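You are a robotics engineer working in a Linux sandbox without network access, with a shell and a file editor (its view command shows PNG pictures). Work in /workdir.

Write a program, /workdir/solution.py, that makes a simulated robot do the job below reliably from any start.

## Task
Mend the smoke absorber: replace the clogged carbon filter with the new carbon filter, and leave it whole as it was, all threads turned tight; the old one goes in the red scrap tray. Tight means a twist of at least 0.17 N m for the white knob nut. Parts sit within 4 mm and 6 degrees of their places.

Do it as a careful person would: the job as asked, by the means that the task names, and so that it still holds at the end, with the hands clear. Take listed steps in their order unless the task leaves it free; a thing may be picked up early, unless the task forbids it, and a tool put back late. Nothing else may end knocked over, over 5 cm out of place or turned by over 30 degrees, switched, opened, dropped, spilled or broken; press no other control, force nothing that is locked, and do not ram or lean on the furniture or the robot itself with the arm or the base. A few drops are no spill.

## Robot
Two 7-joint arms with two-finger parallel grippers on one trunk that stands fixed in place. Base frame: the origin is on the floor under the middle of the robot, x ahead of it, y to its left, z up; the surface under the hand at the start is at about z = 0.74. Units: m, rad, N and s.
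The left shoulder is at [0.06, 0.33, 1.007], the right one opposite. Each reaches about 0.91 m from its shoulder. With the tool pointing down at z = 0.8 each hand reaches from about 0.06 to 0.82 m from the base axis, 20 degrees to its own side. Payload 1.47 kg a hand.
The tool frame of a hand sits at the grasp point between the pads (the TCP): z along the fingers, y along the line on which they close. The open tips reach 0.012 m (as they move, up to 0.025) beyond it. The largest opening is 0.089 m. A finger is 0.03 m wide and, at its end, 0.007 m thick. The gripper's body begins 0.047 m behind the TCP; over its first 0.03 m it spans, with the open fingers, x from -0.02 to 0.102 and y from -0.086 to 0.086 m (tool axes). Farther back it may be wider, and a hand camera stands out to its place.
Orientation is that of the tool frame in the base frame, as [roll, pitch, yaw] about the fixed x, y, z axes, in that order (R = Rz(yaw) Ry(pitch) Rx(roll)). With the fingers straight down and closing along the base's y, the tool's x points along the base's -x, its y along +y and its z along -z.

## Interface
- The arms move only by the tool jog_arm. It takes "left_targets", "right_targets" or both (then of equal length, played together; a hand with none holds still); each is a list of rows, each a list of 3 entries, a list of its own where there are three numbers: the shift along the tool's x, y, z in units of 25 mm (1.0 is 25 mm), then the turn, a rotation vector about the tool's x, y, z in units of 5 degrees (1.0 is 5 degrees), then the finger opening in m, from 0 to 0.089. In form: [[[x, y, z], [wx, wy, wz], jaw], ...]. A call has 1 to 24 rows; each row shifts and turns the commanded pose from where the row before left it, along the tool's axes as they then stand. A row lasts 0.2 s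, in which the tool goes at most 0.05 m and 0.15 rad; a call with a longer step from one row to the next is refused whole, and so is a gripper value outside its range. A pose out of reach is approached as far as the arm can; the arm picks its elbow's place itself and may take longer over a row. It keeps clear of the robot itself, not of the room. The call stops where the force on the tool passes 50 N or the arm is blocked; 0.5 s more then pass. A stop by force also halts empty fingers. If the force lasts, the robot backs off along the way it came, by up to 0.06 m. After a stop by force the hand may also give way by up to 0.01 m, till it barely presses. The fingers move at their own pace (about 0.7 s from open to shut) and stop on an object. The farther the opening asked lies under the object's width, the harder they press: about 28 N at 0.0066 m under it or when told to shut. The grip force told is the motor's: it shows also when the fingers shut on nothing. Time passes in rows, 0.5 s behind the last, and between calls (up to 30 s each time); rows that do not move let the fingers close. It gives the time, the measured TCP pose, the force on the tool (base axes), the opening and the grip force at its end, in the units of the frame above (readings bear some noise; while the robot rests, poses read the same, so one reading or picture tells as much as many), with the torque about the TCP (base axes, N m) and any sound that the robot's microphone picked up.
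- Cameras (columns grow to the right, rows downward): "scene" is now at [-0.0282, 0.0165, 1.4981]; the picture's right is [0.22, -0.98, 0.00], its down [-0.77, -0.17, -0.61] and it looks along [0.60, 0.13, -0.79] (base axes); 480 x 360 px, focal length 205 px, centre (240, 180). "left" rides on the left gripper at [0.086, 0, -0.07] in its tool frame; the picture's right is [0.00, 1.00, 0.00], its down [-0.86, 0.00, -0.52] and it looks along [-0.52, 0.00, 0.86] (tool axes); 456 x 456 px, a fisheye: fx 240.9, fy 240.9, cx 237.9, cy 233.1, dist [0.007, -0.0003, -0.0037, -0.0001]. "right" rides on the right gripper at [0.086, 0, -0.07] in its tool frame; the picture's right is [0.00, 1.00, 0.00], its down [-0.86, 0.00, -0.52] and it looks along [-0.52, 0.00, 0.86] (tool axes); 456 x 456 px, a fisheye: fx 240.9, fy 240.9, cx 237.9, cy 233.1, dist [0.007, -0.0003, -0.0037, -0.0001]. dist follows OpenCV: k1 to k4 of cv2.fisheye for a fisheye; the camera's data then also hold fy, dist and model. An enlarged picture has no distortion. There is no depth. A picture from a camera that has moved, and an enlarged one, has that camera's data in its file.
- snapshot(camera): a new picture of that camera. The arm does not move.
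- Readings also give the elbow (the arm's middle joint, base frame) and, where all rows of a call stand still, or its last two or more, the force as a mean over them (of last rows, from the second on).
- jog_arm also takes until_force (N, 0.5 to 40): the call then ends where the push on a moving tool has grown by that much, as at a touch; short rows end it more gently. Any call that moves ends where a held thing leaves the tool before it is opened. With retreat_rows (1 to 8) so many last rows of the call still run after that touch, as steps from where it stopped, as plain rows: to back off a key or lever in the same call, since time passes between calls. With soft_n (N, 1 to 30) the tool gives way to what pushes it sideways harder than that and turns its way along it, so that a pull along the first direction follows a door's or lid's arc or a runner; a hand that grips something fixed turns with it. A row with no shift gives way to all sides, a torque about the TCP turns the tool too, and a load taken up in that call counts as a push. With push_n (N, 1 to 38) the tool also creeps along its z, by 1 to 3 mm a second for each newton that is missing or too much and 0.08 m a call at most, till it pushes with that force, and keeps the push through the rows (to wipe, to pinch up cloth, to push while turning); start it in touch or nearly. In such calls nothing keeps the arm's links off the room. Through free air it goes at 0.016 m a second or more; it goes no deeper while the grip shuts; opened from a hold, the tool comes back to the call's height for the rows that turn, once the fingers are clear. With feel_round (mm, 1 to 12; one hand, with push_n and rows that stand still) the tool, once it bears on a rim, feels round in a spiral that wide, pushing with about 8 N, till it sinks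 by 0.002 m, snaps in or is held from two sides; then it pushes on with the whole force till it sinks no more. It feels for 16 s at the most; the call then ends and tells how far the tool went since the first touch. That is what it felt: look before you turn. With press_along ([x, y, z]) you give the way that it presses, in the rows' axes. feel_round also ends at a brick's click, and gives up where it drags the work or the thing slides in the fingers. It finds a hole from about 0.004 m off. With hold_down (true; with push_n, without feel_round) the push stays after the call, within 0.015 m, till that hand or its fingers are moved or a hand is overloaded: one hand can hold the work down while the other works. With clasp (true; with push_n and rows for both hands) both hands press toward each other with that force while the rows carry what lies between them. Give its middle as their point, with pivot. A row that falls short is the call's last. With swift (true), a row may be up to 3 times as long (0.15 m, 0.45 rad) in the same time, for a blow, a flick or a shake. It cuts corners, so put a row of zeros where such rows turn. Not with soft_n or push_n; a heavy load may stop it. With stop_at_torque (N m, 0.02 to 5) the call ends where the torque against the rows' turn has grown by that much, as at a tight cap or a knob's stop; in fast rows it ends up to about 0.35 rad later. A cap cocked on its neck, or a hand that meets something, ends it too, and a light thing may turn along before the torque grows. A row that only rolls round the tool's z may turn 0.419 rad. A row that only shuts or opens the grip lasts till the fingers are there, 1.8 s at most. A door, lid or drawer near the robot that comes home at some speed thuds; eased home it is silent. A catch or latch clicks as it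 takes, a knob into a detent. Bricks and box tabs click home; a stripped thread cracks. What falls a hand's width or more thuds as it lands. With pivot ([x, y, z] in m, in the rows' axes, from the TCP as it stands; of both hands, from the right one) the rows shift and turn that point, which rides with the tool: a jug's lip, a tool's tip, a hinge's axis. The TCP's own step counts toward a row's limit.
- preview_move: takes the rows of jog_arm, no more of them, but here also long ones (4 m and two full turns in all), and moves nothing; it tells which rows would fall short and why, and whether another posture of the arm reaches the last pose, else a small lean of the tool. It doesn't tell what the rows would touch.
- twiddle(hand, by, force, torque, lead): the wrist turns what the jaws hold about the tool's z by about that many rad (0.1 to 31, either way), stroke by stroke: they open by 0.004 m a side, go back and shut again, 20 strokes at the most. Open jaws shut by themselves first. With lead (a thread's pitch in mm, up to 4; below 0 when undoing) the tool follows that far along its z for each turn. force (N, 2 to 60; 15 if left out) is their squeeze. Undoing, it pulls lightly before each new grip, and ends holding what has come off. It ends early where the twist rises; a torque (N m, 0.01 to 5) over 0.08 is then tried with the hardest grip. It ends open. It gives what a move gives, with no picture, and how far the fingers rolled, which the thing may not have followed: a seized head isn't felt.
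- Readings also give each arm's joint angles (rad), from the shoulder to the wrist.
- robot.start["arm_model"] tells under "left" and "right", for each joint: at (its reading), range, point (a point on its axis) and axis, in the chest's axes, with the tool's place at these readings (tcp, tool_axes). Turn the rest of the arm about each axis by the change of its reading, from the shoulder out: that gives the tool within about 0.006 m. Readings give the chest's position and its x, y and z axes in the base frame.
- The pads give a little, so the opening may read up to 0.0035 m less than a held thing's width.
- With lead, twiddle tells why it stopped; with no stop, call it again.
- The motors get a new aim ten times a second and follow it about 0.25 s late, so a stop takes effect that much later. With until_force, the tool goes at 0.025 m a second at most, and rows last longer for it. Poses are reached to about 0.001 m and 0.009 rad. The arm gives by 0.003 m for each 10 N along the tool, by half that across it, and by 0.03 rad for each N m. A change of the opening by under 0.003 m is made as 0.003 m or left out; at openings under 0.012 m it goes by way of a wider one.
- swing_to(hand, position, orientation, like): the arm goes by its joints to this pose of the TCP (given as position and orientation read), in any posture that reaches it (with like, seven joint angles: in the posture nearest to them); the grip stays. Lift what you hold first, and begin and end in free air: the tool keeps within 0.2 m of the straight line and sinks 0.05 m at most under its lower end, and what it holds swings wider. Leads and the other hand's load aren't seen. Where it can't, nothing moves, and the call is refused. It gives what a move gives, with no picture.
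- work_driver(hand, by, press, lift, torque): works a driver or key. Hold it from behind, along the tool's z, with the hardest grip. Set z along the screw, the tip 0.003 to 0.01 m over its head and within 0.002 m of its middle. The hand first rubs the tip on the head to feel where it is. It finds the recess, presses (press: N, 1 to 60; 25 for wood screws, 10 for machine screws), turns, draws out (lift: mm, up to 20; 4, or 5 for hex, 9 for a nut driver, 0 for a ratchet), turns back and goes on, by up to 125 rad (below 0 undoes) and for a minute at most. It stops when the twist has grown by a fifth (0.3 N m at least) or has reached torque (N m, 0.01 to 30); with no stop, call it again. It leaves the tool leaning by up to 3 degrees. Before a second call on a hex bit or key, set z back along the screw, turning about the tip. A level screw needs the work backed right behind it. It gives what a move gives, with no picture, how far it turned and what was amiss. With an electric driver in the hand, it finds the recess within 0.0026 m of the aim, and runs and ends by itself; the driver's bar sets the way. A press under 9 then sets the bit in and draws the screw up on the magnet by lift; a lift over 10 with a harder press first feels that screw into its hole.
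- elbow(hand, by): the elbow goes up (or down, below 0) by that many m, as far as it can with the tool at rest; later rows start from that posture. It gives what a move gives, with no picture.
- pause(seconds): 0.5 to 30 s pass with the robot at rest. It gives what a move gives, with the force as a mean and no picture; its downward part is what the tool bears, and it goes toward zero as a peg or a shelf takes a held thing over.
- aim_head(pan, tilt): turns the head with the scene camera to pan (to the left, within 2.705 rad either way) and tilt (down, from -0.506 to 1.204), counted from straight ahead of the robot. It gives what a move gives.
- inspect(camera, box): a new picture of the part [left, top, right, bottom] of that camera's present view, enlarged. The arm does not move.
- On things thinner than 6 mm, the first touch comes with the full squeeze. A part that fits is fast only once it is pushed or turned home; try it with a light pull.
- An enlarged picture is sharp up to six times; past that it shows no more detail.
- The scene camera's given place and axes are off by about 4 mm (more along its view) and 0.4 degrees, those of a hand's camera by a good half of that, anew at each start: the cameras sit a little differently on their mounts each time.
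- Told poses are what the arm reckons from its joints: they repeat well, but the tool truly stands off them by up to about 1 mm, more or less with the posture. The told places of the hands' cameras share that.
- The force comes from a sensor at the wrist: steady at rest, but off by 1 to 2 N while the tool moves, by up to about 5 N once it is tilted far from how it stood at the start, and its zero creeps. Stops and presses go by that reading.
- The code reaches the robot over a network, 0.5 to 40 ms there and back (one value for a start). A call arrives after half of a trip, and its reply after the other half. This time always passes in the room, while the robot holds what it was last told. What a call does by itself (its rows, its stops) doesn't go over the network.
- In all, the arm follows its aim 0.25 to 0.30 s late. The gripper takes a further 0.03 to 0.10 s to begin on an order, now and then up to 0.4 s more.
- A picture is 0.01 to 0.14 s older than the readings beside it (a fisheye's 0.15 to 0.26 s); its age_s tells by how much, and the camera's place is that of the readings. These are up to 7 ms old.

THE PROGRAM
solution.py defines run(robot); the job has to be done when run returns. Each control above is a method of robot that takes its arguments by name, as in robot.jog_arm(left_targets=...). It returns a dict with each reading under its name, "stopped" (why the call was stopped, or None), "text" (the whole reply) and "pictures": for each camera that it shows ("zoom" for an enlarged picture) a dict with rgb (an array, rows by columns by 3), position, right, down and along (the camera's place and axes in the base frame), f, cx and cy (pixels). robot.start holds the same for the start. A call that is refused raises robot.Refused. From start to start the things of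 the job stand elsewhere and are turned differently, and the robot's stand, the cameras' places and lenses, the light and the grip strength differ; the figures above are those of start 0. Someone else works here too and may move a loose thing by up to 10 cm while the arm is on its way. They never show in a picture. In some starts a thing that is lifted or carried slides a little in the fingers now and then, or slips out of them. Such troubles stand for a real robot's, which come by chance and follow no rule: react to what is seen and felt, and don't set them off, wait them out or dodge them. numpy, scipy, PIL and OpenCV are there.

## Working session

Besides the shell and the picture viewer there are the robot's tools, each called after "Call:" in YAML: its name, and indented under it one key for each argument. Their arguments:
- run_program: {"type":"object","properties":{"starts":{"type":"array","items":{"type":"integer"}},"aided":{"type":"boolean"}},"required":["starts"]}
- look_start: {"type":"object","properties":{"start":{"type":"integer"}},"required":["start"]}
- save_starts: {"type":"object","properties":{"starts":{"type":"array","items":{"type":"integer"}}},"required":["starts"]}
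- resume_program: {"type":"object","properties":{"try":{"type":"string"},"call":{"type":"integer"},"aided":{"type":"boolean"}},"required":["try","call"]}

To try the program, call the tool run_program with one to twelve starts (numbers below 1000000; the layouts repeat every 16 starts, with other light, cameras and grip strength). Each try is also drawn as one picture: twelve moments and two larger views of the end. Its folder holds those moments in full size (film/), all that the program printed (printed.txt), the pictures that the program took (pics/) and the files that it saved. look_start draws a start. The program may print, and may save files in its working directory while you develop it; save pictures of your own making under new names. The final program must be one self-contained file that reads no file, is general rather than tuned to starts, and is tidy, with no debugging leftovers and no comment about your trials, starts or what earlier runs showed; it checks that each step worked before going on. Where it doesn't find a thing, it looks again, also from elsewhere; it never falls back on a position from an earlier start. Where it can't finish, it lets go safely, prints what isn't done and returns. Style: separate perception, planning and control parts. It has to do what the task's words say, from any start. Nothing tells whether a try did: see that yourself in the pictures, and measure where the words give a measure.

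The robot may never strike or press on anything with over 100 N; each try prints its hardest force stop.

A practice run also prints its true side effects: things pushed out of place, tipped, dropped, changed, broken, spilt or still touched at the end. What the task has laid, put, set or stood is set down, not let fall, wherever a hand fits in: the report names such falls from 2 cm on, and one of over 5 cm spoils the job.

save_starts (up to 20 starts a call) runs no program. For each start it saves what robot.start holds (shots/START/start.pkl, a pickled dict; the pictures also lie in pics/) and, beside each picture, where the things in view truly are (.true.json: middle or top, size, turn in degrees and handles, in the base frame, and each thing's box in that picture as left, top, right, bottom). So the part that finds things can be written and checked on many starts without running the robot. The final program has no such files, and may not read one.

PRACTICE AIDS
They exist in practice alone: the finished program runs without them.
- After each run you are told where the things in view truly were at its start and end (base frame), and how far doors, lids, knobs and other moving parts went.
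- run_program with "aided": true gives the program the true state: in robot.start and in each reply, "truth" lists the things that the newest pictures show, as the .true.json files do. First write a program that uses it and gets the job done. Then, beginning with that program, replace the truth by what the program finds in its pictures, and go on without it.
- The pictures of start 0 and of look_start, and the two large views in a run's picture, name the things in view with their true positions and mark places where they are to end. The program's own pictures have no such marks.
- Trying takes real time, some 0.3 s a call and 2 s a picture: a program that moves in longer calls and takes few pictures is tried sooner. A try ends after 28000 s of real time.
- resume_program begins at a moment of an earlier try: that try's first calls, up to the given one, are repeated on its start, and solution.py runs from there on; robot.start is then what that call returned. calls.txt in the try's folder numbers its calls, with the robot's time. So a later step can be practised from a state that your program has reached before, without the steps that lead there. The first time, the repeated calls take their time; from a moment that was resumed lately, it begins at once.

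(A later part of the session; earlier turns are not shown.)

```bash
cd /workdir && ls && cat build.sh && wc -l src/*.py && cat src/a_things.py
```

```text
build.sh
dbg.py
held.py
kin.py
lv.sh
m.png
m_left.png
m_right.png
m_scene.png
mont.py
pics
reach.py
rect.py
runs
shots
showshots.py
solution.py
src
src_v1
ss.py
start0
summ.py
t1.py
t_hand.py
t_nut.py
t_plan.py
t_scene.py
t_scene2.py
v.png
v2.png
xlib.py
#!/bin/sh
cd /workdir
cat src/a_things.py src/b_perception.py src/c_planning.py src/d_control.py src/e_job.py > solution.py
[ "$1" = dev ] && cat src/z_debug.py >> solution.py
python -c "import solution" && rm -f log.txt && wc -l solution.py
  184 src/a_things.py
  360 src/b_perception.py
  452 src/c_planning.py
  243 src/d_control.py
  522 src/e_job.py
  108 src/z_debug.py
 1869 total
"""Mends the smoke absorber: swaps its clogged carbon filter for the new one.

Parts: the things of the job, perception, planning, control, and the job itself.
Poses are 4 x 4 matrices in the base frame; units are m, rad, N and s.
"""
from collections import Counter
from contextlib import suppress
from dataclasses import dataclass
from itertools import product

import cv2
import numpy as np
from scipy.spatial import ConvexHull
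from scipy.spatial.transform import Rotation

# ======================================================================================
# Geometry and the things of the job
# ======================================================================================

BENCH = 0.74         # height of the bench top
BODY_TOP = 0.070     # heights over the absorber's foot
FILTER_SEAT = 0.038
NUT_SEAT = 0.0745
STUD_TOP = 0.085
STUD_X = 0.075       # the studs stand this far either side of the absorber's middle
TRAY_FLOOR = 0.004
NUT_RADIUS = 0.0125
NUT_BORE = 0.0033
NUT_TRAVEL = 0.007   # from the seat up to the studs' plain ends
PITCH = 0.001        # of the studs' thread


def frame(position=(0.0, 0.0, 0.0), yaw=0.0):
    """Upright pose; arrays of positions and yaws give an array of poses."""
    position, yaw = np.asarray(position, float), np.asarray(yaw, float)
    pose = np.tile(np.eye(4), np.broadcast_shapes(position.shape[:-1], yaw.shape) + (1, 1))
    pose[..., 0, 0] = pose[..., 1, 1] = np.cos(yaw)
    pose[..., 1, 0], pose[..., 0, 1] = np.sin(yaw), -np.sin(yaw)
    pose[..., :3, 3] = position
    return pose


def offset(shift=(0.0, 0.0, 0.0), turn=(0.0, 0.0, 0.0)):
    """Pose from a shift and a rotation vector."""
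    pose = frame(shift)
    pose[:3, :3] = Rotation.from_rotvec(turn).as_matrix()
    return pose


def raised(pose, height):
    return frame((0.0, 0.0, height)) @ pose


def place(pose, points):
    """Points given in a pose's frame, in the frame around it."""
    return np.asarray(points) @ np.swapaxes(pose[..., :3, :3], -1, -2) + pose[..., None, :3, 3]


def yaw_of(pose):
    return np.arctan2(pose[..., 1, 0], pose[..., 0, 0])


def tilt_of(pose):
    return np.arccos(np.clip(pose[2, 2], -1.0, 1.0))


def turn_of(pose):
    return Rotation.from_matrix(pose[:3, :3]).as_rotvec()


def wrap(angle, period=2 * np.pi):
    return (angle + period / 2) % period - period / 2


def apart(a, b):
    """Distance of two poses, seen from above."""
    return np.linalg.norm(a[..., :2, 3] - b[..., :2, 3], axis=-1)


def circle(radius, height, count):
    angles = np.arange(count) * 2 * np.pi / count
    return np.column_stack([radius * np.cos(angles), radius * np.sin(angles), np.full(count, height)])


class Solid:
    """A convex body with the colour class that it shows (None: any)."""

    def __init__(self, corners, colour=None):
        self.corners = np.asarray(corners, float)
        self.planes = np.unique(ConvexHull(self.corners).equations.round(6), axis=0)
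        self.colour = colour

    def distance(self, points):
        return (points @ self.planes[:, :3].T + self.planes[:, 3]).max(-1)


def box(length, width, bottom, top, colour=None):
    return Solid(list(product((-length / 2, length / 2), (-width / 2, width / 2), (bottom, top))), colour)


@dataclass(eq=False)
class Shape:
    """A thing's model: origin in the middle of its foot, x along its handle."""
    layers: list             # solids as they cover one another in a picture
    outline: Solid           # the solid whose edges are measured
    symmetry: float          # turning by this angle leaves the outline as it was
    height: float            # with handles, studs and nuts
    shoulder: float = 0.0    # the fingertips stop just over this height
    grip: float = 0.0        # width between the fingers

    @property
    def top(self):
        return self.outline.corners[:, 2].max()

    @property
    def radius(self):
        return np.linalg.norm(self.outline.corners[:, :2], axis=1).max()


def _shapes():
    body = box(0.174, 0.142, 0.0, BODY_TOP, "blue")
    plate = box(0.174, 0.142, 0.0, NUT_SEAT - BODY_TOP, "grey")
    fresh, filter_frame, clogged = (box(0.120, 0.120, 0.0, 0.012, colour) for colour in ("dark", "grey", "tan"))
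    tray = box(0.165, 0.165, 0.0, 0.028, "red")
    knob = Solid(np.vstack([circle(NUT_RADIUS, z, 16) for z in (0.0, 0.015)]), "white")
    pin = Solid(np.vstack([circle(radius, z, 24) for radius, z in ((0.003, 0), (0.003, 0.009), (0.0021, 0.0105))]))
    closed = [body, box(0.174, 0.142, BODY_TOP, NUT_SEAT, "grey"), box(0.126, 0.122, 0.074, NUT_SEAT)]
    return (Shape(closed, box(0.174, 0.142, 0.0, NUT_SEAT, "casing"), np.pi, 0.094, NUT_SEAT, 0.010),
            Shape([body, box(0.128, 0.128, 0.069, BODY_TOP)], body, np.pi, STUD_TOP),
            Shape([plate, box(0.126, 0.122, 0.004, 0.0045)], plate, np.pi, 0.024, 0.0045, 0.010),
            Shape([fresh], filter_frame, np.pi / 2, 0.029, 0.012, 0.010),
            Shape([clogged], clogged, np.pi / 2, 0.029, 0.012, 0.010),
            Shape([tray, box(0.110, 0.110, 0.027, 0.028)], tray, np.pi / 2, 0.034),
            Shape([knob], knob, 0.0, 0.015, 0.0, 0.0245),
            Shape([pin], pin, 0.0, STUD_TOP - NUT_SEAT))


CLOSED_ABSORBER, OPEN_ABSORBER, GRILLE, FILTER, CLOGGED_FILTER, TRAY, NUT, STUD = _shapes()


class Thing:
    """A thing with its pose, which follows that of its holder."""

    def __init__(self, name, shape, pose, holder=None):
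        self.name, self.shape = name, shape
        self.holder = holder   # what it sits in or on, if not the bench
        self.pose = pose
        self.lost = False      # it has to be looked for
        self.fallen = False    # it may lie aslant, and on anything

    @property
    def pose(self):
        return self.holder.pose @ self._seat if self.holder else self._seat

    @pose.setter
    def pose(self, pose):
        self._seat = np.linalg.inv(self.holder.pose) @ pose if self.holder else pose


class Kit:
    """The things of the job."""

    def __init__(self):
        self.absorber = Thing("smoke absorber", CLOSED_ABSORBER, frame())
        self.tray = Thing("scrap tray", TRAY, frame())
        self.new_filter = Thing("new filter", FILTER, frame())
        self.old_filter = Thing("clogged filter", CLOGGED_FILTER, frame((0, 0, FILTER_SEAT)), self.absorber)
        self.grille = Thing("grille", GRILLE, frame((0, 0, BODY_TOP)), self.absorber)
        self.nuts = [Thing(name, NUT, frame((x, 0, NUT_SEAT)), self.absorber)
                     for name, x in (("first nut", -STUD_X), ("second nut", STUD_X))]
        self.things = [self.absorber, self.tray, self.new_filter, self.old_filter, self.grille, *self.nuts]

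    @property
    def loose(self):
        return [thing for thing in self.things if thing.holder is None]

    def stud(self, nut, rise=0.0):
        """The pose of a nut on its stud, this far over its seat."""
        return self.absorber.pose @ frame((STUD_X if self.nuts.index(nut) else -STUD_X, 0, NUT_SEAT + rise))

    def put(self, thing, pose, holder=None):
        thing.holder, thing.fallen = holder, False
        thing.pose = pose
        self.absorber.shape = CLOSED_ABSORBER if self.grille.holder else OPEN_ABSORBER
```

```bash
cd /workdir && cat src/b_perception.py
```

```text
# ======================================================================================
# Perception
# ======================================================================================

MAT_TINT = np.array([-0.27, -0.16])   # log(red / green), log(blue / green) of the mat against grey

LANDINGS = (0.0, 0.025, 0.05, NUT_SEAT)   # heights at which a fallen thing is looked for

MAP_CENTRE, MAP_CELLS, MAP_STEP = np.array([0.65, 0.0]), 120, 0.005

# How far a fitted pose may leave its guess: shifts and turns along the thing's own axes.
RESTING = np.array([0.02, 0.02, 0.0003, 0.001, 0.001, 0.2])
ANYHOW = np.array([0.02, 0.02, 0.02, 0.3, 0.3, 0.3])
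PINCHED = np.array([0.01, 0.0005, 0.005, 0.005, 0.2, 0.01])
MOUNT_ERROR = np.array([0.0025, 0.0025, 0.003, 0.004, 0.004, 0.004])


def ramp(value, low, high):
    return np.clip((value - low) / (high - low), 0.0, 1.0)


def colour_classes(rgb):
    """Each pixel's share in the colour classes, with the green mat as the white balance."""
    level = np.log(cv2.GaussianBlur(rgb, (0, 0), 1.2) + 8)
    red, blue, light = level[..., 0] - level[..., 1], level[..., 2] - level[..., 1], level.mean(-1)
    mat = (abs(red + 0.29) < 0.15) & (abs(blue + 0.2) < 0.15)
    usual = [np.median(c[mat]) for c in (red, blue, light)] if mat.mean() > 0.05 else (-0.26, -0.19, 4.85)
    red, blue = red - float(usual[0] - MAT_TINT[0]), blue - float(usual[1] - MAT_TINT[1])
    light = light - float(usual[2])
    classes = {"green": ramp(-red, 0.07, 0.17) * ramp(-blue, -0.02, 0.06),
               "blue": ramp(blue, 0.10, 0.22),
               "red": ramp(red, 0.25, 0.4) * ramp(blue, -0.45, -0.3)}
    plain = (1 - np.maximum(classes["green"], classes["blue"])) * ramp(-red, -0.35, -0.2)
    classes["white"] = plain * ramp(light, 0.15, 0.35)
    classes["grey"] = plain - classes["white"]
    classes["casing"] = classes["grey"] + classes["blue"]
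    classes["tan"] = plain * ramp(-blue, 0.06, 0.14)
    classes["dark"] = classes["grey"] * (1 - classes["tan"])
    classes["light"] = light
    return classes


class View:
    """An enlarged picture with its camera; mount corrects the camera's told place."""

    def __init__(self, picture, mount=np.eye(4)):
        axes = np.column_stack([picture[key] for key in ("right", "down", "along")])
        self.camera = offset(picture["position"], Rotation.from_matrix(axes).as_rotvec()) @ mount
        self.focal = picture["f"]
        self.middle = np.array([picture["cx"], picture["cy"]]) - 0.5
        self.rgb = picture["rgb"].astype(np.float32)
        self.classes = colour_classes(self.rgb)
        self.seen = np.ones(self.rgb.shape[:2], np.float32)

    @property
    def eye(self):
        return self.camera[:3, 3]

    def project(self, points):
        local = (points - self.eye) @ self.camera[:3, :3]
        return self.middle + self.focal * local[..., :2] / np.maximum(local[..., 2:], 1e-3)

    def scale(self, points):
        """Pixels to the metre at these points."""
        return self.focal / ((points - self.eye) @ self.camera[:3, 2])

    def cast(self, points, height):
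        """Where the lines of sight through the points meet a level plane."""
        rays = points - self.eye
        return self.eye + rays * (height - self.eye[2]) / rays[..., 2:]

    def hide(self, corners):
        """Leaves out the part of the picture that a convex body covers."""
        pixels = np.clip(self.project(corners), -1e4, 1e4)
        cv2.fillConvexPoly(self.seen, cv2.convexHull(pixels.round().astype(np.int32)), 0.0)

    @staticmethod
    def sample(image, pixels):
        return cv2.remap(image, pixels.astype(np.float32), None, cv2.INTER_LINEAR, borderValue=0)

    def from_above(self, centre, height, cells, step):
        """The pixels of a square grid of points in a level plane; rows go along y."""
        axis = np.arange(-cells, cells + 1) * step
        x, y = np.meshgrid(centre[0] + axis, centre[1] + axis)
        return self.project(np.dstack([x, y, np.full_like(x, height)]))


def paint(grid, points, origin, step, value):
    """Fills the convex hull of the points in a grid whose first cell lies at origin."""
    corners = ((points[:, :2] - origin) / step * 16).round().astype(np.int32)
    cv2.fillConvexPoly(grid, cv2.convexHull(corners), value, shift=4)


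def templates(view, shape, pose, cells, step):
    """Weights for each colour class, and for a band around the thing, as seen in the plane of its top."""
    labels = np.zeros((2 * cells + 1, 2 * cells + 1), np.uint8)
    for number, solid in enumerate(shape.layers, 1):
        flat = view.cast(place(pose, solid.corners), pose[2, 3] + shape.top)
        paint(labels, flat, pose[:2, 3] - cells * step, step, number)
    outside = cv2.distanceTransform((labels == 0).astype(np.uint8), cv2.DIST_L2, 3) * step
    band = (outside > 0) & (outside <= max(min(0.015, shape.radius / 2), 1.5 * step))
    parts = {solid.colour: labels == number for number, solid in enumerate(shape.layers, 1) if solid.colour}
    area = sum(part.sum() for part in parts.values())
    weights = {colour: part / (2 * area) for colour, part in parts.items()}
    weights["around"] = band / (2 * band.sum())
    return {colour: weight.astype(np.float32) for colour, weight in weights.items()}


def match(view, shape, guess, radius, step, turns):
    """Scores from -1 to 1 for upright poses on a grid around the guess: [turn, row, column]."""
    centre, top = guess[:3, 3], guess[2, 3] + shape.top
    walls = np.linalg.norm(view.cast(centre, top)[:2] - centre[:2])
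    cells = int((shape.radius + walls + 0.016) / step) + 2
    pixels = view.from_above(centre, top, cells + int(radius / step), step)
    seen = view.sample(view.seen, pixels)
    agreement = {s.colour: 2 * view.sample(view.classes[s.colour], pixels) - 1 for s in shape.layers if s.colour}
    agreement["around"] = 1 - 2 * view.sample(view.classes[shape.outline.colour], pixels)
    agreement["around"] = 0.6 * agreement["around"] + 0.4 * view.sample(view.classes["green"], pixels)
    scores = []
    for turn in turns:
        weights = templates(view, shape, frame(centre, yaw_of(guess) + turn), cells, step)
        total = sum(cv2.matchTemplate(agreement[c] * seen, w, cv2.TM_CCORR) for c, w in weights.items())
        scores.append(total / np.maximum(cv2.matchTemplate(seen, sum(weights.values()), cv2.TM_CCORR), 0.3))
    return np.array(scores)


def search(view, shape, guess, radius, tries=1):
    """The upright poses within radius of the guess that suit the picture best, as (score, pose)."""
    def best(scores, around, step, turns):
        turn, row, column = np.unravel_index(scores.argmax(), scores.shape)
        shift = (np.array([column, row]) - scores.shape[1] // 2) * step
        return scores.max(), frame(around[:3, 3] + [*shift, 0.0], yaw_of(around) + turns[turn])

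    step = shape.radius / 18 if shape.symmetry else shape.radius / 5
    turns = np.arange(-shape.symmetry / 2, shape.symmetry / 2, np.radians(7.5)) if shape.symmetry else [0.0]
    small_turns = np.radians(np.arange(-8, 9, 2)) if shape.symmetry else [0.0]
    scores = match(view, shape, guess, radius, step, turns)
    rows, columns = np.indices(scores.shape[1:])
    found = []
    for _ in range(tries):
        _, pose = best(scores, guess, step, turns)
        for fine in (step, step / 3):
            score, pose = best(match(view, shape, pose, 6 * fine, fine, small_turns), pose, fine, small_turns)
        found.append((score, pose))
        row, column = np.unravel_index(scores.max(0).argmax(), rows.shape)
        scores[:, np.hypot(rows - row, columns - column) * step < shape.radius] = -1
    return sorted(found, key=lambda hit: -hit[0])


def outline_points(view, shape, pose):
    """Points on a thing's outline in its own frame, and the outward normals there in the picture."""
    if shape is NUT:
        rims = [(circle(NUT_RADIUS, NUT.top, 32), 1.0), (circle(NUT_BORE, NUT.top, 16), -1.0)]
        points = np.vstack([rim for rim, _ in rims])
        along = np.vstack([side * np.cross((0, 0, 1), rim) for rim, side in rims])
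        along *= np.sign((view.eye - pose[:3, 3]) @ pose[:3, 2])
    else:
        corners = shape.outline.corners
        order = cv2.convexHull(view.project(place(pose, corners)).astype(np.float32), clockwise=True,
                               returnPoints=False)[:, 0]
        points, along = [], []
        for start, end in zip(corners[order], corners[np.roll(order, -1)]):
            length = np.linalg.norm(end - start)
            spacing, ends = (0.0007, 0.0003) if shape is STUD else (0.005, 0.009)
            for part in np.arange(ends, length - 0.9 * ends, spacing) / length:
                points.append(start + part * (end - start))
                along.append(end - start)
        points, along = np.array(points), np.array(along)
    way = view.project(place(pose, points + 1e-3 * along)) - view.project(place(pose, points))
    way /= np.linalg.norm(way, axis=1, keepdims=True)
    return points, np.column_stack([-way[:, 1], way[:, 0]])


def find_edges(view, shape, pose, reach):
    """Looks across the outline, up to reach either way, for the step from the thing to what is behind.

    Gives the points in view, the normals, the pixels found, and which of them are clear steps.
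    """
    points, normals = outline_points(view, shape, pose)
    world = place(pose, points)
    pixels, scale = view.project(world), view.scale(world)
    flank = 5
    span = int(np.clip(reach * np.median(scale), 2, 80)) + flank
    across = np.arange(-span, span + 1)
    lines = pixels[:, None] + across[:, None] * normals[:, None]
    tangents = np.column_stack([normals[:, 1], -normals[:, 0]])[:, None]

    def profile(image):
        return np.mean([view.sample(image, lines + side * tangents) for side in (-3, -1.5, 0, 1.5, 3)], 0)

    visible = profile(view.seen)[:, span - flank:span + flank + 1].min(1) > 0.99
    inside = profile(view.classes["light" if shape in (NUT, STUD) else shape.outline.colour])
    sums = np.cumsum(inside, 1)
    step = (2 * sums[:, flank:-flank] - sums[:, :-2 * flank] - sums[:, 2 * flank:]) / flank
    step[profile(view.seen)[:, flank:-flank] < 0.99] = 0
    rows = np.arange(len(points))
    rough = (step * (1 - 0.3 * (across[flank:-flank] / span) ** 2)).argmax(1)
    clear = step[rows, rough] > (0.12 if shape in (NUT, STUD) else 0.4)
    contrast = np.linalg.norm(np.diff(profile(view.rgb), axis=1), axis=2) ** 2
    near = (rough + flank)[:, None] + np.arange(-3, 4)
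    weights = contrast[rows[:, None], near] + 1e-6
    found = pixels + ((weights * (across[near] + 0.5)).sum(1) / weights.sum(1))[:, None] * normals
    return points[visible], normals[visible], found[visible], clear[visible]


@dataclass
class Fit:
    pose: np.ndarray
    mount: np.ndarray = None   # further correction of the camera's place
    support: float = 0.0       # share of the visible outline that lies on edges in the picture
    count: int = 0             # of such points

    @property
    def is_good(self):
        return self.support > 0.5 and self.count >= 10


def fit_outline(views, shape, guess, freedom, reach=0.004, mount_error=np.zeros(6)):
    """Moves a thing's model, and the camera's mount if asked, until the outline lies on the pictures' edges."""
    spread = np.concatenate([freedom, mount_error])
    cameras = [view.camera for view in views]
    foot = shape.top * (0.2 if shape is STUD else 0.999)
    change = np.zeros(12)

    def unpack(values):
        values = values * spread
        mount = offset(values[6:9], values[9:])
        for view, camera in zip(views, cameras):
            view.camera = camera @ mount
        return guess @ offset(values[:3], values[3:6]), mount

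    def misses(values, edges):
        pose, _ = unpack(values)
        parts = []
        for view, (points, normals, pixels, clear) in zip(views, edges):
            world = place(pose, points[clear])
            parts.append(((view.project(world) - pixels[clear]) * normals[clear]).sum(1) / view.scale(world))
        return np.concatenate(parts)

    for width in np.geomspace(reach, 0.001, 3 + int(reach > 0.005) * 3):
        edges = [find_edges(view, shape, unpack(change)[0], width) for view in views]
        upper = np.concatenate([points[clear, 2] > foot for points, _, _, clear in edges])
        trust = np.where(upper, 1.0, 0.02)   # the edges at a thing's foot are blurred by its shadow
        for tolerance in (width / 2, width / 4, width / 6):
            miss = misses(change, edges)
            slopes = np.column_stack([(misses(change + 1e-3 * e, edges) - miss) / 1e-3 for e in np.eye(12)])
            weights = trust / (1 + (miss / tolerance) ** 2) / (0.0006 + width / 2) ** 2
            change = change - np.linalg.solve(slopes.T * weights @ slopes + np.eye(12),
                                              slopes.T @ (weights * miss) + change)
    pose, mount = unpack(change)
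    close = np.maximum(0.0006, 1.0 / views[0].scale(pose[:3, 3]))
    count = int((abs(misses(change, edges))[upper] < close).sum())
    in_view = sum((points[:, 2] > foot).sum() for points, _, _, _ in edges)
    for view, camera in zip(views, cameras):
        view.camera = camera
    return Fit(pose, mount, count / max(in_view, 1), count)


def along_tab(view, pose):
    """A filter's pose, turned so that x lies along its tab."""
    def evidence(candidate):
        total = 0.0
        for side, height in product((-0.005, 0.005), (FILTER.top, FILTER.height)):
            x, y = np.meshgrid(np.linspace(-0.016, 0.016, 17), side + np.linspace(-0.0025, 0.0025, 7))
            strip = view.sample(view.classes["light"],
                                view.project(place(candidate, np.dstack([x, y, np.full_like(x, height)]))))
            total += abs(np.percentile(strip[2:] - strip[:-2], (30, 70), axis=1)).min(0).max()
        return total

    return max((pose, pose @ frame(yaw=np.pi / 2)), key=evidence)


def oriented(view, shape, pose):
    return along_tab(view, pose) if shape in (FILTER, CLOGGED_FILTER) else pose


def upright_fit(view, shape, guess, reach):
    freedom = RESTING * (1, 1, 1, 1, 1, shape.symmetry > 0)
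    fit = fit_outline([view], shape, guess, freedom, reach)
    fit.pose = frame((*fit.pose[:2, 3], guess[2, 3]), yaw_of(fit.pose))
    return fit


def find_on_bench(view, shape):
    """The pose of a thing in a picture of the whole bench, or None."""
    score, pose = search(view, shape, frame((*MAP_CENTRE, BENCH)), 0.45, 3)[0]
    if score < 0.62:
        return None
    return along_tab(view, upright_fit(view, shape, pose, 0.004).pose) if shape is FILTER else pose


def find_upright(view, shape, guess, radius):
    """The pose of a thing that stands at the guess's height and within radius of it, or None."""
    least_score, reach = (0.35, 0.002) if shape is NUT else (0.55, 0.004)
    for score, pose in search(view, shape, guess, radius, 3):
        if score > least_score and (fit := upright_fit(view, shape, pose, reach)).is_good:
            return oriented(view, shape, fit.pose)
    return None


def best_fit(views, shape, guesses, freedom, reach):
    """The pose that suits the pictures best when fitted from each of the guesses, or None."""
    fits = [fit_outline(views, shape, guess, freedom, reach) for guess in guesses]
    return max((fit for fit in fits if fit.is_good), key=lambda fit: fit.support * fit.count, default=Fit(None)).pose


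def sightings(view, shape, near, radius, heights):
    """The likeliest places of a thing within radius of near, at any of these heights over the bench."""
    hits = [hit for height in heights
            for hit in search(view, shape, frame((*near[:2, 3], BENCH + height), yaw_of(near)), radius, 4)]
    return [pose for score, pose in sorted(hits, key=lambda hit: -hit[0]) if score > 0.3]


def find_fallen(view, shape, guess):
    """The pose of a thing that shows about where the guess does, but may lie aslant and at any height, or None."""
    leans = np.vstack([np.zeros(3), circle(0.35, 0.0, 0 if shape is NUT else 6)])
    guesses = []
    for height in LANDINGS:
        centre = view.cast(guess[:3, 3] + (0, 0, shape.top), BENCH + height + shape.top) - (0, 0, shape.top)
        pose = search(view, shape, frame(centre, yaw_of(guess)), shape.radius / 2)[0][1]
        guesses += [pose @ offset(turn=lean) for lean in leans]
    pose = best_fit([view], shape, guesses, ANYHOW, shape.radius / 6)
    return pose if pose is None else oriented(view, shape, pose)


def find_held(view, shape, guess):
    """The pose of a thing in the fingers, where it may have slid from the guess, or None."""
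    slides = np.array([0, -1, 1, -2, 2]) * shape.radius / (4 if shape is NUT else 8)
    return best_fit([view], shape, guess @ frame(np.outer(slides, (1, 0, 0))), PINCHED, 0.003 if shape is NUT else 0.008)


def bench_in(view):
    """The part of a picture that the bench top takes: the hull of its green mat."""
    mat = cv2.morphologyEx((view.classes["green"] > 0.6).astype(np.uint8), cv2.MORPH_OPEN, np.ones((5, 5)))
    _, labels, stats, _ = cv2.connectedComponentsWithStats(mat)
    areas = stats[1:, cv2.CC_STAT_AREA]
    bench = np.zeros(mat.shape, np.float32)
    if areas.size:
        large = np.isin(labels, 1 + np.flatnonzero(areas > 0.05 * areas.max()))
        cv2.fillConvexPoly(bench, cv2.convexHull(cv2.findNonZero(large.astype(np.uint8))), 1.0)
    return bench


def bench_map(view, things):
    """Grids over the bench: where a thing may be laid, and where other things stand."""
    pixels = view.from_above(MAP_CENTRE, BENCH, MAP_CELLS, MAP_STEP)
    bench = view.sample(bench_in(view), pixels) > 0.5
    known = np.zeros(bench.shape, np.uint8)
    for thing in things:
        cover = np.vstack([thing.shape.outline.corners, circle(thing.shape.radius * 0.75, thing.shape.height, 8)])
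        paint(known, view.cast(place(thing.pose, cover), BENCH), MAP_CENTRE - MAP_CELLS * MAP_STEP, MAP_STEP, 1)
    known = cv2.dilate(known, np.ones((3, 3))) > 0
    strange = bench & ~known & (view.sample(view.classes["green"], pixels) < 0.4)
    strange = cv2.morphologyEx(strange.astype(np.uint8), cv2.MORPH_OPEN, np.ones((5, 5)))
    clutter = np.zeros_like(strange)
    for contour in cv2.findContours(strange, cv2.RETR_EXTERNAL, cv2.CHAIN_APPROX_SIMPLE)[0]:
        cv2.fillConvexPoly(clutter, cv2.convexHull(contour), 1)
    return bench & (clutter == 0), clutter > 0
```

```bash
cd /workdir && cat src/c_planning.py
```

```text
# ======================================================================================
# Planning
# ======================================================================================

SIDES = {"left": 1, "right": -1}
DOWN = np.diag([-1.0, 1.0, -1.0, 1.0])   # fingers down, closing along y
FINGERTIP = 0.025      # beyond the TCP
TIP_GAP = 0.0025       # is left under the fingertips in a grasp
FULLY_OPEN = 0.089
WRIST_BACK, WRIST_ASIDE = 0.2466, 0.076   # the wrist's place, from the TCP
STRETCH = 0.644        # the most from shoulder to wrist
WRIST_TURN = 2.8       # of the last joint, either way
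OWN_WIDTH = 0.43       # the arms stay this near the robot's middle plane, since a wall may stand beside it
BOARD_TOP = BENCH + 0.28
BOARD_LEAN = 0.4       # the leaflets lean back from the work by more than this for each m of height
CARRY = BENCH + 0.100  # a carried thing's foot passes over the absorber's handle
NUDGE = 0.007          # the absorber itself is lifted no more than this


def hand_spheres(opening):
    """Centres (tool frame) and radii of spheres that cover a hand with its camera."""
    spheres = [(0.080, 0, -0.072, 0.028), (0.05, 0, -0.11, 0.03), (0, 0, -0.16, 0.045), (0, 0, -0.24, 0.06)]
    for side in (-1, 1):
        spheres += [(x, side * (opening / 2 + 0.003), 0.015, 0.009) for x in (-0.008, 0.008)]
        spheres += [(0, side * (opening / 2 + 0.010), -0.012, 0.017), (0, side * 0.025, -0.09, 0.04),
                    (0, side * (opening / 2 + 0.020), -0.05, 0.022)]
    spheres = np.array(spheres)
    return spheres[:, :3], spheres[:, 3]


def footprint(shape):
    """Points that cover a thing's foot, closest along its rim."""
    if shape is NUT:
        return circle(NUT_RADIUS, 0.0, 8)
    half = shape.outline.corners.max(0)
    rim = [point for t in np.linspace(-1, 1, 13) for side in (-1, 1) for point in ((t, side, 0), (side, t, 0))]
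    return np.array(rim + list(product(np.linspace(-0.6, 0.6, 4), np.linspace(-0.6, 0.6, 4), [0]))) * half


def path(start, goal, turn, count):
    """Poses on a straight line after start, turning by the given angle about the vertical."""
    rest = turn_of(np.linalg.inv(frame(yaw=turn) @ start) @ goal)
    poses = []
    for part in np.arange(1, count + 1) / count:
        pose = frame(yaw=part * turn) @ start @ offset(turn=part * rest)
        pose[:3, 3] = start[:3, 3] + part * (goal[:3, 3] - start[:3, 3])
        poses.append(pose)
    return np.array(poses)


class Arm:
    """Kinematics of one arm."""

    def __init__(self, side, readings):
        model = readings["arm_model"][side]
        chest = offset(readings["chest position"], Rotation.from_matrix(np.array(readings["chest axes"]).T).as_rotvec())
        self.side, self.sign = side, SIDES[side]
        self.at, self.limits = np.array(model["at"]), np.array(model["range"])
        self.points = place(chest, model["point"])
        self.axes = np.array(model["axis"]) @ chest[:3, :3].T
        self.tool = chest @ offset(model["tcp"], Rotation.from_matrix(np.array(model["tool_axes"]).T).as_rotvec())
        self.shoulder = self.points[1]
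        self.parked = frame((0.34, self.shoulder[1], BOARD_TOP + 0.08), np.pi) @ DOWN

    def forward(self, joints):
        """The tool's pose, and a point on each joint's axis with that axis."""
        turns = Rotation.from_rotvec(self.axes * (joints - self.at)[:, None]).as_matrix()
        motion, points, axes = np.eye(4), [], []
        for point, axis, turn in zip(self.points, self.axes, turns):
            points.append(motion[:3, :3] @ point + motion[:3, 3])
            axes.append(motion[:3, :3] @ axis)
            motion[:3, 3] += motion[:3, :3] @ (point - turn @ point)
            motion[:3, :3] = motion[:3, :3] @ turn
        return motion @ self.tool, np.array(points), np.array(axes)

    def follow(self, joints, pose, free=np.ones(7), steps=2):
        """The posture at a pose by the least motion of the joints, which is how the arm jogs."""
        for _ in range(steps):
            tool, points, axes = self.forward(joints)
            miss = np.concatenate([pose[:3, 3] - tool[:3, 3], turn_of(pose @ np.linalg.inv(tool))])
            slopes = np.vstack([np.cross(axes, tool[:3, 3] - points).T, axes.T]) * free
            change = slopes.T @ np.linalg.solve(slopes @ slopes.T + 1e-5 * np.eye(6), miss)
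            joints = joints + change / max(1.0, abs(change).max() / 0.4)
        return joints

    def posture(self, pose):
        """The posture at a pose that has the elbow straight up."""
        guess = np.array([-self.sign * self.heading(pose), 0.2, 0.0, 1.8, 0.0, 1.2, self.wind(pose)])
        return self.follow(guess, pose, np.array([1, 1, 0, 1, 1, 1, 1]), 12)

    def allows(self, postures):
        return bool(((postures > self.limits[:, 0]) & (postures < self.limits[:, 1])).all())

    def _to_wrist(self, poses):
        along = poses[..., :3, 2]
        line = poses[..., :3, 3] - WRIST_BACK * along - self.shoulder
        aside = line - along * (line * along).sum(-1, keepdims=True)
        return line - WRIST_ASIDE * aside / np.linalg.norm(aside, axis=-1, keepdims=True)

    def slack(self, poses):
        """How much farther the arm could stretch."""
        return STRETCH - np.linalg.norm(self._to_wrist(poses), axis=-1)

    def heading(self, poses):
        line = self._to_wrist(poses)
        return np.arctan2(line[..., 1], line[..., 0])

    def wind(self, poses):
        """The last joint's angle: 0 with the camera on the side away from the shoulder."""
        return wrap(self.sign * (yaw_of(poses) - self.heading(poses)))

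    def turn(self, start, goals):
        """The hand's turn about the vertical that keeps the last joint in its range."""
        return self.sign * (self.wind(goals) - self.wind(start)) + self.heading(goals) - self.heading(start)

    def upright(self, position, wind=0.0):
        """The pose with the fingers straight down and the last joint at this angle."""
        return frame(position, self.heading(frame(position) @ DOWN) + np.pi + self.sign * wind) @ DOWN

    def drawn_in(self, pose):
        """The pose, moved toward the shoulder until it is in easy reach."""
        way = np.array([np.cos(self.heading(pose)), np.sin(self.heading(pose)), 0.0])
        while self.slack(pose) < 0.006:
            pose = frame(-0.002 * way) @ pose
        return pose

    def width(self, joints):
        """How far the elbow's housing stands out to the arm's own side."""
        _, points, axes = self.forward(joints)
        return self.sign * points[3, 1] + max(0.085 * self.sign * axes[3, 1], 0.02)


class Room:
    """The bench with what stands on it."""

    def __init__(self, free, clutter, kit):
        def depth(mask):
            return cv2.distanceTransform(mask.astype(np.uint8), cv2.DIST_L2, 5) * MAP_STEP

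        self.to_edge = depth(free) - depth(~free)
        self.to_clutter = np.minimum(depth(~clutter), 1.0) - depth(clutter)
        self.origin = MAP_CENTRE
        self.centre = kit.absorber.pose[:2, 3]
        self.things = kit.things

    def correct(self, shift, but):
        """Shifts all that was surveyed, once the survey's error is known from one thing."""
        self.origin = self.origin + shift
        for thing in self.things:
            if thing.holder is None and thing is not but:
                thing.pose = frame((*shift, 0.0)) @ thing.pose

    def around(self, thing):
        """A thing and what bears it: the hand that takes it comes near to these."""
        if not thing.fallen:
            return [thing, thing.holder]
        foot = np.array([[*thing.pose[:2, 3], BENCH]])
        return [thing] + [other for other in self.things if self._to_thing(foot, other)[0] < 0.01]

    def _look_up(self, grid, points):
        cells = np.clip(np.rint((points[..., :2] - self.origin) / MAP_STEP) + MAP_CELLS, 0, 2 * MAP_CELLS).astype(int)
        return grid[cells[..., 1], cells[..., 0]]

    @staticmethod
    def _to_thing(points, thing):
        local = (points - thing.pose[:3, 3]) @ thing.pose[:3, :3]
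        beyond = abs(local[..., :2]) - thing.shape.outline.corners.max(0)[:2]
        beyond = np.concatenate([beyond, local[..., 2:] - thing.shape.height], -1)
        return np.linalg.norm(np.maximum(beyond, 0), axis=-1) + np.minimum(beyond.max(-1), 0)

    def _to_things(self, points, ignore):
        gap = np.ones(points.shape[:-1])
        for thing in self.things:
            if thing.holder is None and thing not in ignore:
                gap = np.minimum(gap, self._to_thing(points, thing))
        return gap

    def floor_gap(self, points, ignore):
        """From points on the bench to its edge or to the next thing."""
        return np.minimum(self._look_up(self.to_edge, points), self._to_things(points, ignore))

    def air_gap(self, points, ignore):
        """From points over the bench to the next thing."""
        way = points[..., :2] - self.centre
        back = BOARD_LEAN * (points[..., 2:] - BENCH) / (np.linalg.norm(way, axis=-1, keepdims=True) + 1e-9)
        beside = self._look_up(self.to_clutter, self.centre + way * np.maximum(1 - back, 0))
        return np.minimum(np.maximum(beside, points[..., 2] - BOARD_TOP), self._to_things(points, ignore))

    def hand_gap(self, tools, opening, ignore=()):
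        centres, radii = hand_spheres(opening)
        points = place(tools, centres)
        return (np.minimum(self.air_gap(points, ignore), OWN_WIDTH + 0.03 - abs(points[..., 1])) - radii).min(-1)

    def spots(self, shape, near, ignore, span=0.4, turns=(0.0,)):
        """Poses on the bench around near where such a thing has room, and the gap left around each."""
        axis = np.arange(-round(span / 0.01), round(span / 0.01) + 1) * 0.01
        centres = np.array([(near[0, 3] + x, near[1, 3] + y, BENCH) for x in axis for y in axis])
        centres = centres[self.floor_gap(centres, ignore) > shape.outline.corners.max(0)[:2].min()]
        poses = frame(centres[:, None], yaw_of(near) + np.asarray(turns)).reshape(-1, 4, 4)
        gaps = self.floor_gap(place(poses, footprint(shape)), ignore).min(-1)
        return poses[gaps > 0.004], gaps[gaps > 0.004]


def shortfall(value, wanted, least):
    """A cost that is 0 from wanted upward, 1 at least and infinite under it."""
    return np.where(value < least, np.inf, np.clip((wanted - value) / (wanted - least), 0, 1) ** 2)


def opening_for(shape):
    return 0.036 if shape is NUT else 0.030


def grasps(shape):
    """The tool's poses in a thing's frame, with their costs. A lean lengthens the reach."""
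    if shape is NUT:
        ways = product(np.radians(np.arange(0, 360, 30)), [0.0])
    else:
        ways = product((0.0, np.pi), np.radians([0, 10, 20, 30, -15]))
    return [(frame((0, 0, shape.shoulder + TIP_GAP + 0.015 * abs(np.sin(lean))), yaw) @ DOWN
             @ offset(turn=(0, lean, 0)) @ frame((0, 0, -FINGERTIP)), max(1.5 * lean, -4 * lean)) for yaw, lean in ways]


class Goals:
    """Poses where a thing may be set, with their costs; they follow the thing that is to hold it."""

    def __init__(self, poses, holder=None, costs=0.0):
        self.place = Thing("", None, np.reshape(poses, (-1, 4, 4)), holder)
        self.holder = holder
        self.costs = costs + np.zeros(len(self.poses))

    @property
    def poses(self):
        return self.place.pose


@dataclass
class Transfer:
    side: str
    grasp: np.ndarray
    goal: np.ndarray
    cost: float


class Planner:
    """Chooses hands, grasps, places and routes."""

    def __init__(self, arms, room):
        self.arms, self.room = arms, room
        self.failures = Counter()

    @staticmethod
    def carry_height(shape):
        return BENCH + NUDGE if shape is CLOSED_ABSORBER else CARRY

    def shun(self, thing, plan):
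        """Makes a grasp that has failed less likely to be chosen again."""
        self.failures[thing, plan.side, plan.grasp.tobytes()] += 1

    def _stance_costs(self, arm, shape, poses, grasp, ignore):
        """Of holding a thing at these poses and at carrying height over them."""
        tools = poses @ grasp
        lifted = tools.copy()
        lifted[:, 2, 3] += np.maximum(self.carry_height(shape) - poses[:, 2, 3], 0)
        costs = shortfall(arm.slack(lifted), 0.02, 0.0) + shortfall(WRIST_TURN - abs(arm.wind(tools)), 0.4, 0.0)
        some = np.isfinite(costs)
        costs[some] += 2 * shortfall(self.room.hand_gap(tools[some], opening_for(shape), ignore), 0.015, -0.002)
        return costs

    def _goal_costs(self, arm, thing, grasp, goals):
        """Of setting a thing at each of the goals with this grasp."""
        turns = arm.turn(thing.pose @ grasp, goals.poses @ grasp)
        costs = goals.costs + 0.1 * abs(turns)
        if thing.shape is CLOSED_ABSORBER:
            costs[abs(turns) > np.pi] = np.inf
        return costs + self._stance_costs(arm, thing.shape, goals.poses, grasp, (thing, goals.holder))

    def _options(self, thing, goals, sides):
        """For each arm and grasp that can take the thing: the costs of setting it at each goal."""
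        for side, (grasp, cost) in product(sides, grasps(thing.shape)):
            arm = self.arms[side]
            cost += self._stance_costs(arm, thing.shape, thing.pose[None], grasp, self.room.around(thing))[0]
            if np.isfinite(cost):
                cost += tilt_of(thing.pose @ grasp @ DOWN) * thing.fallen + self.failures[thing, side, grasp.tobytes()]
                yield side, grasp, cost + self._goal_costs(arm, thing, grasp, goals)

    def least_costs(self, thing, goals, sides=SIDES):
        options = [costs for _, _, costs in self._options(thing, goals, sides)]
        return np.min(options + [np.full(len(goals.poses), np.inf)], axis=0)

    def _way_is_clear(self, arm, thing, grasp, goal):
        """Whether the thing, lifted to its carrying height, gets to over the goal."""
        height = self.carry_height(thing.shape)
        start, end = (raised(pose, max(height - pose[2, 3], 0)) @ grasp for pose in (thing.pose, goal))
        tools = path(start, end, arm.turn(start, end), 12)
        feet = place(tools @ np.linalg.inv(grasp), footprint(thing.shape))
        passed = self.room.things if height == CARRY else (thing,)
        return (self.room.hand_gap(tools[1:], thing.shape.grip, passed).min() > -0.002
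                and self.room.air_gap(feet[2:], passed).min() > 0.002)

    def _cheapest(self, thing, goals, options):
        found = [Transfer(side, grasp, goals.poses[index], costs[index]) for side, grasp, costs in options
                 for index in np.argsort(costs)[:24] if np.isfinite(costs[index])]
        return next((plan for plan in sorted(found, key=lambda plan: plan.cost)
                     if self._way_is_clear(self.arms[plan.side], thing, plan.grasp, plan.goal)), None)

    def transfer(self, thing, goals, sides=SIDES):
        """The best way to take a thing to one of the goals, or None."""
        return self._cheapest(thing, goals, self._options(thing, goals, sides))

    def onward(self, thing, goals, side, grasp):
        """The best way to take a thing that is already held to one of the goals, or None."""
        return self._cheapest(thing, goals, [(side, grasp, self._goal_costs(self.arms[side], thing, grasp, goals))])

    def vantage(self, thing, plan):
        """A place for the held thing short of its goal, from where the camera sees past it."""
        arm = self.arms[plan.side]
        back = -frame(yaw=yaw_of(plan.goal @ plan.grasp))[:3, 0]
        for distance in (0.045, 0.035, 0.025):
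            pose = frame(distance * back) @ plan.goal
            if (self._way_is_clear(arm, thing, plan.grasp, pose)
                    and arm.slack(raised(pose, CARRY - pose[2, 3]) @ plan.grasp) > 0):
                return pose
        return None

    def wrench_costs(self, side, nuts):
        """Of turning nuts at these poses round and round with one hand."""
        arm = self.arms[side]
        tools = nuts[:, None] @ np.array([grasp for grasp, _ in grasps(NUT)])
        gaps = self.room.hand_gap(tools, opening_for(NUT), self.room.things).min(-1)
        return (shortfall(arm.slack(frame((0, 0, CARRY - BENCH - NUT_SEAT)) @ tools[:, 0]), 0.04, 0.008)
                + shortfall(-arm.sign * arm.heading(tools[:, 0]), 0.18, 0.07) + 2 * shortfall(gaps, 0.025, 0.005))

    def spots_for(self, thing):
        """Where a part may lie meanwhile: near by, and with room around it."""
        if thing.shape is NUT:
            poses, gaps = self.room.spots(NUT, thing.pose, (thing,), 0.3, np.radians(np.arange(0, 360, 45)))
            return Goals(poses, costs=4 * apart(poses, thing.pose) + 2 * shortfall(gaps, 0.045, 0.012))
        poses, gaps = self.room.spots(thing.shape, thing.pose, (thing,), 0.45, np.radians(np.arange(0, 360, 15)))
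        return Goals(poses, costs=2 * apart(poses, thing.pose) + 3 * shortfall(gaps, 0.025, 0.004))

    def spots_beside_grille(self, nut, grille):
        """Where a nut may lie so that the grille will still find room."""
        kept = self.transfer(grille, self.spots_for(grille))
        spots = self.spots_for(nut)
        if kept:
            gaps = GRILLE.outline.distance(place(np.linalg.inv(kept.goal), spots.poses[:, :3, 3])) - NUT_RADIUS
            spots.costs += np.minimum(3 * shortfall(gaps, 0.045, 0.015), 10.0)
        return spots

    def stopovers(self, thing, goals, sides):
        """Spots on the bench from which a thing can be taken on to one of its goals."""
        spots = self.spots_for(thing)
        spots.costs += np.min([self.least_costs(Thing("", thing.shape, pose, goals.holder), spots, sides)
                               for pose in goals.poses[np.argsort(goals.costs)[:4]]], axis=0)
        return spots

    def work_pose(self, absorber, tray, new_filter):
        """Where the absorber should stand so that the whole job is in reach and its parts find room."""
        poses, gaps = self.room.spots(absorber.shape, absorber.pose, (absorber,), 0.2,
                                      np.radians(np.arange(-90, 91, 15)))
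        costs = (6 * apart(poses, absorber.pose) + 0.5 * abs(wrap(yaw_of(poses) - yaw_of(absorber.pose)))
                 + 3 * shortfall(gaps, 0.025, 0.008))
        for end in (-1, 1):
            nuts = poses @ frame((end * STUD_X, 0, NUT_SEAT))
            costs += np.min([self.wrench_costs(side, nuts) for side in SIDES], axis=0)
        poses, costs = poses[np.isfinite(costs)], costs[np.isfinite(costs)]
        costs += self.least_costs(absorber, Goals(poses))
        scrap = [Thing("", FILTER, pose, tray) for pose in tray_goals(tray).poses]
        for sources in (scrap, [new_filter]):
            ways = [self.least_costs(source, Goals(poses @ frame((0, 0, FILTER_SEAT), yaw), absorber))
                    for source in sources for yaw in (0, np.pi)]
            costs += np.minimum(np.min(ways, axis=0), 8.0)
        best, least = None, np.inf
        for _ in range(40):
            index = costs.argmin() if costs.size else None
            if index is None or costs[index] + 1.0 >= least:
                break
            total = costs[index] + self._cost_of_parking(absorber, poses[index])
            if total < least:
                best, least = poses[index], total
            alike = (apart(poses, poses[index]) < 0.025) & (abs(wrap(yaw_of(poses) - yaw_of(poses[index]))) < 0.3)
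            costs[alike] = np.inf
        return best

    def _cost_of_parking(self, absorber, pose):
        """Of laying the grille aside once the absorber has been moved to this pose."""
        if self.transfer(absorber, Goals(pose)) is None:
            return np.inf
        was, absorber.pose = absorber.pose, pose
        grille = Thing("", GRILLE, raised(pose, BODY_TOP), absorber)
        plan = self.transfer(grille, self.spots_for(grille))
        absorber.pose = was
        return plan.cost if plan else np.inf

    def route(self, arm, joints, pose, opening):
        """Postures to swing through so that an empty hand gets to the pose, or None."""
        tool = arm.forward(joints)[0]
        for height in (0.0, BENCH + 0.2, BOARD_TOP + 0.06):
            over = [arm.drawn_in(raised(end, height - end[2, 3])) for end in (tool, pose) if end[2, 3] < height - 0.01]
            postures = [arm.posture(stop) for stop in over + [pose]]
            between = joint_path([joints] + postures, 0.15)
            gaps = self.room.hand_gap(np.array([arm.forward(q)[0] for q in between]), opening)
            if gaps.min() >= min(0.015, gaps[0] - 0.002, gaps[-1] - 0.002) and arm.allows(np.array(postures)):
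                return postures
        return None


def joint_path(postures, step):
    """The postures with more between them, so that no joint moves by over step from one to the next."""
    return np.vstack([postures[0]] + [np.linspace(a, b, int(abs(b - a).max() / step) + 2)[1:]
                                      for a, b in zip(postures, postures[1:])])


def first_route(arm, joints):
    """Postures that lead from any start to the parked one, before anything is known of the room.

    The hand gets no lower and the arm no wider than they are, or than is safe anywhere.
    """
    centres, radii = hand_spheres(FULLY_OPEN)

    def extents(posture):
        tool, points, _ = arm.forward(posture)
        hand = place(tool, centres)
        return np.array([arm.width(posture), (arm.sign * hand[:, 1] + radii).max(), -(hand[:, 2] - radii).min(),
                         -(arm.sign * hand[:, 1] - radii).min(), -arm.sign * points[3, 1]])

    bounds = np.maximum([OWN_WIDTH, OWN_WIDTH + 0.02, -BOARD_TOP - 0.02, -0.05, -0.15], extents(joints) + 0.002)

    def excess(postures):
        return max((extents(posture) - bounds).max() for posture in joint_path([joints] + postures, 0.08))

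    goal = arm.posture(arm.parked)
    best, least = [goal], excess([goal])
    chance = np.random.default_rng(0)
    for _ in range(400):
        if least <= 0:
            break
        vias = best[:-1] or list(np.linspace(joints, goal, 4)[1:3])
        vias = [np.clip(via + chance.normal(0, 0.15, 7), arm.limits[:, 0] + 0.1, arm.limits[:, 1] - 0.1) for via in vias]
        if (over := excess(vias + [goal])) < least:
            best, least = vias + [goal], over
    return best


def tray_goals(tray):
    return Goals(tray.pose @ frame((0, 0, TRAY_FLOOR), np.arange(4) * np.pi / 2), tray)


def seat_goals(absorber, height):
    return Goals(absorber.pose @ frame((0, 0, height), (0.0, np.pi)), absorber)
```

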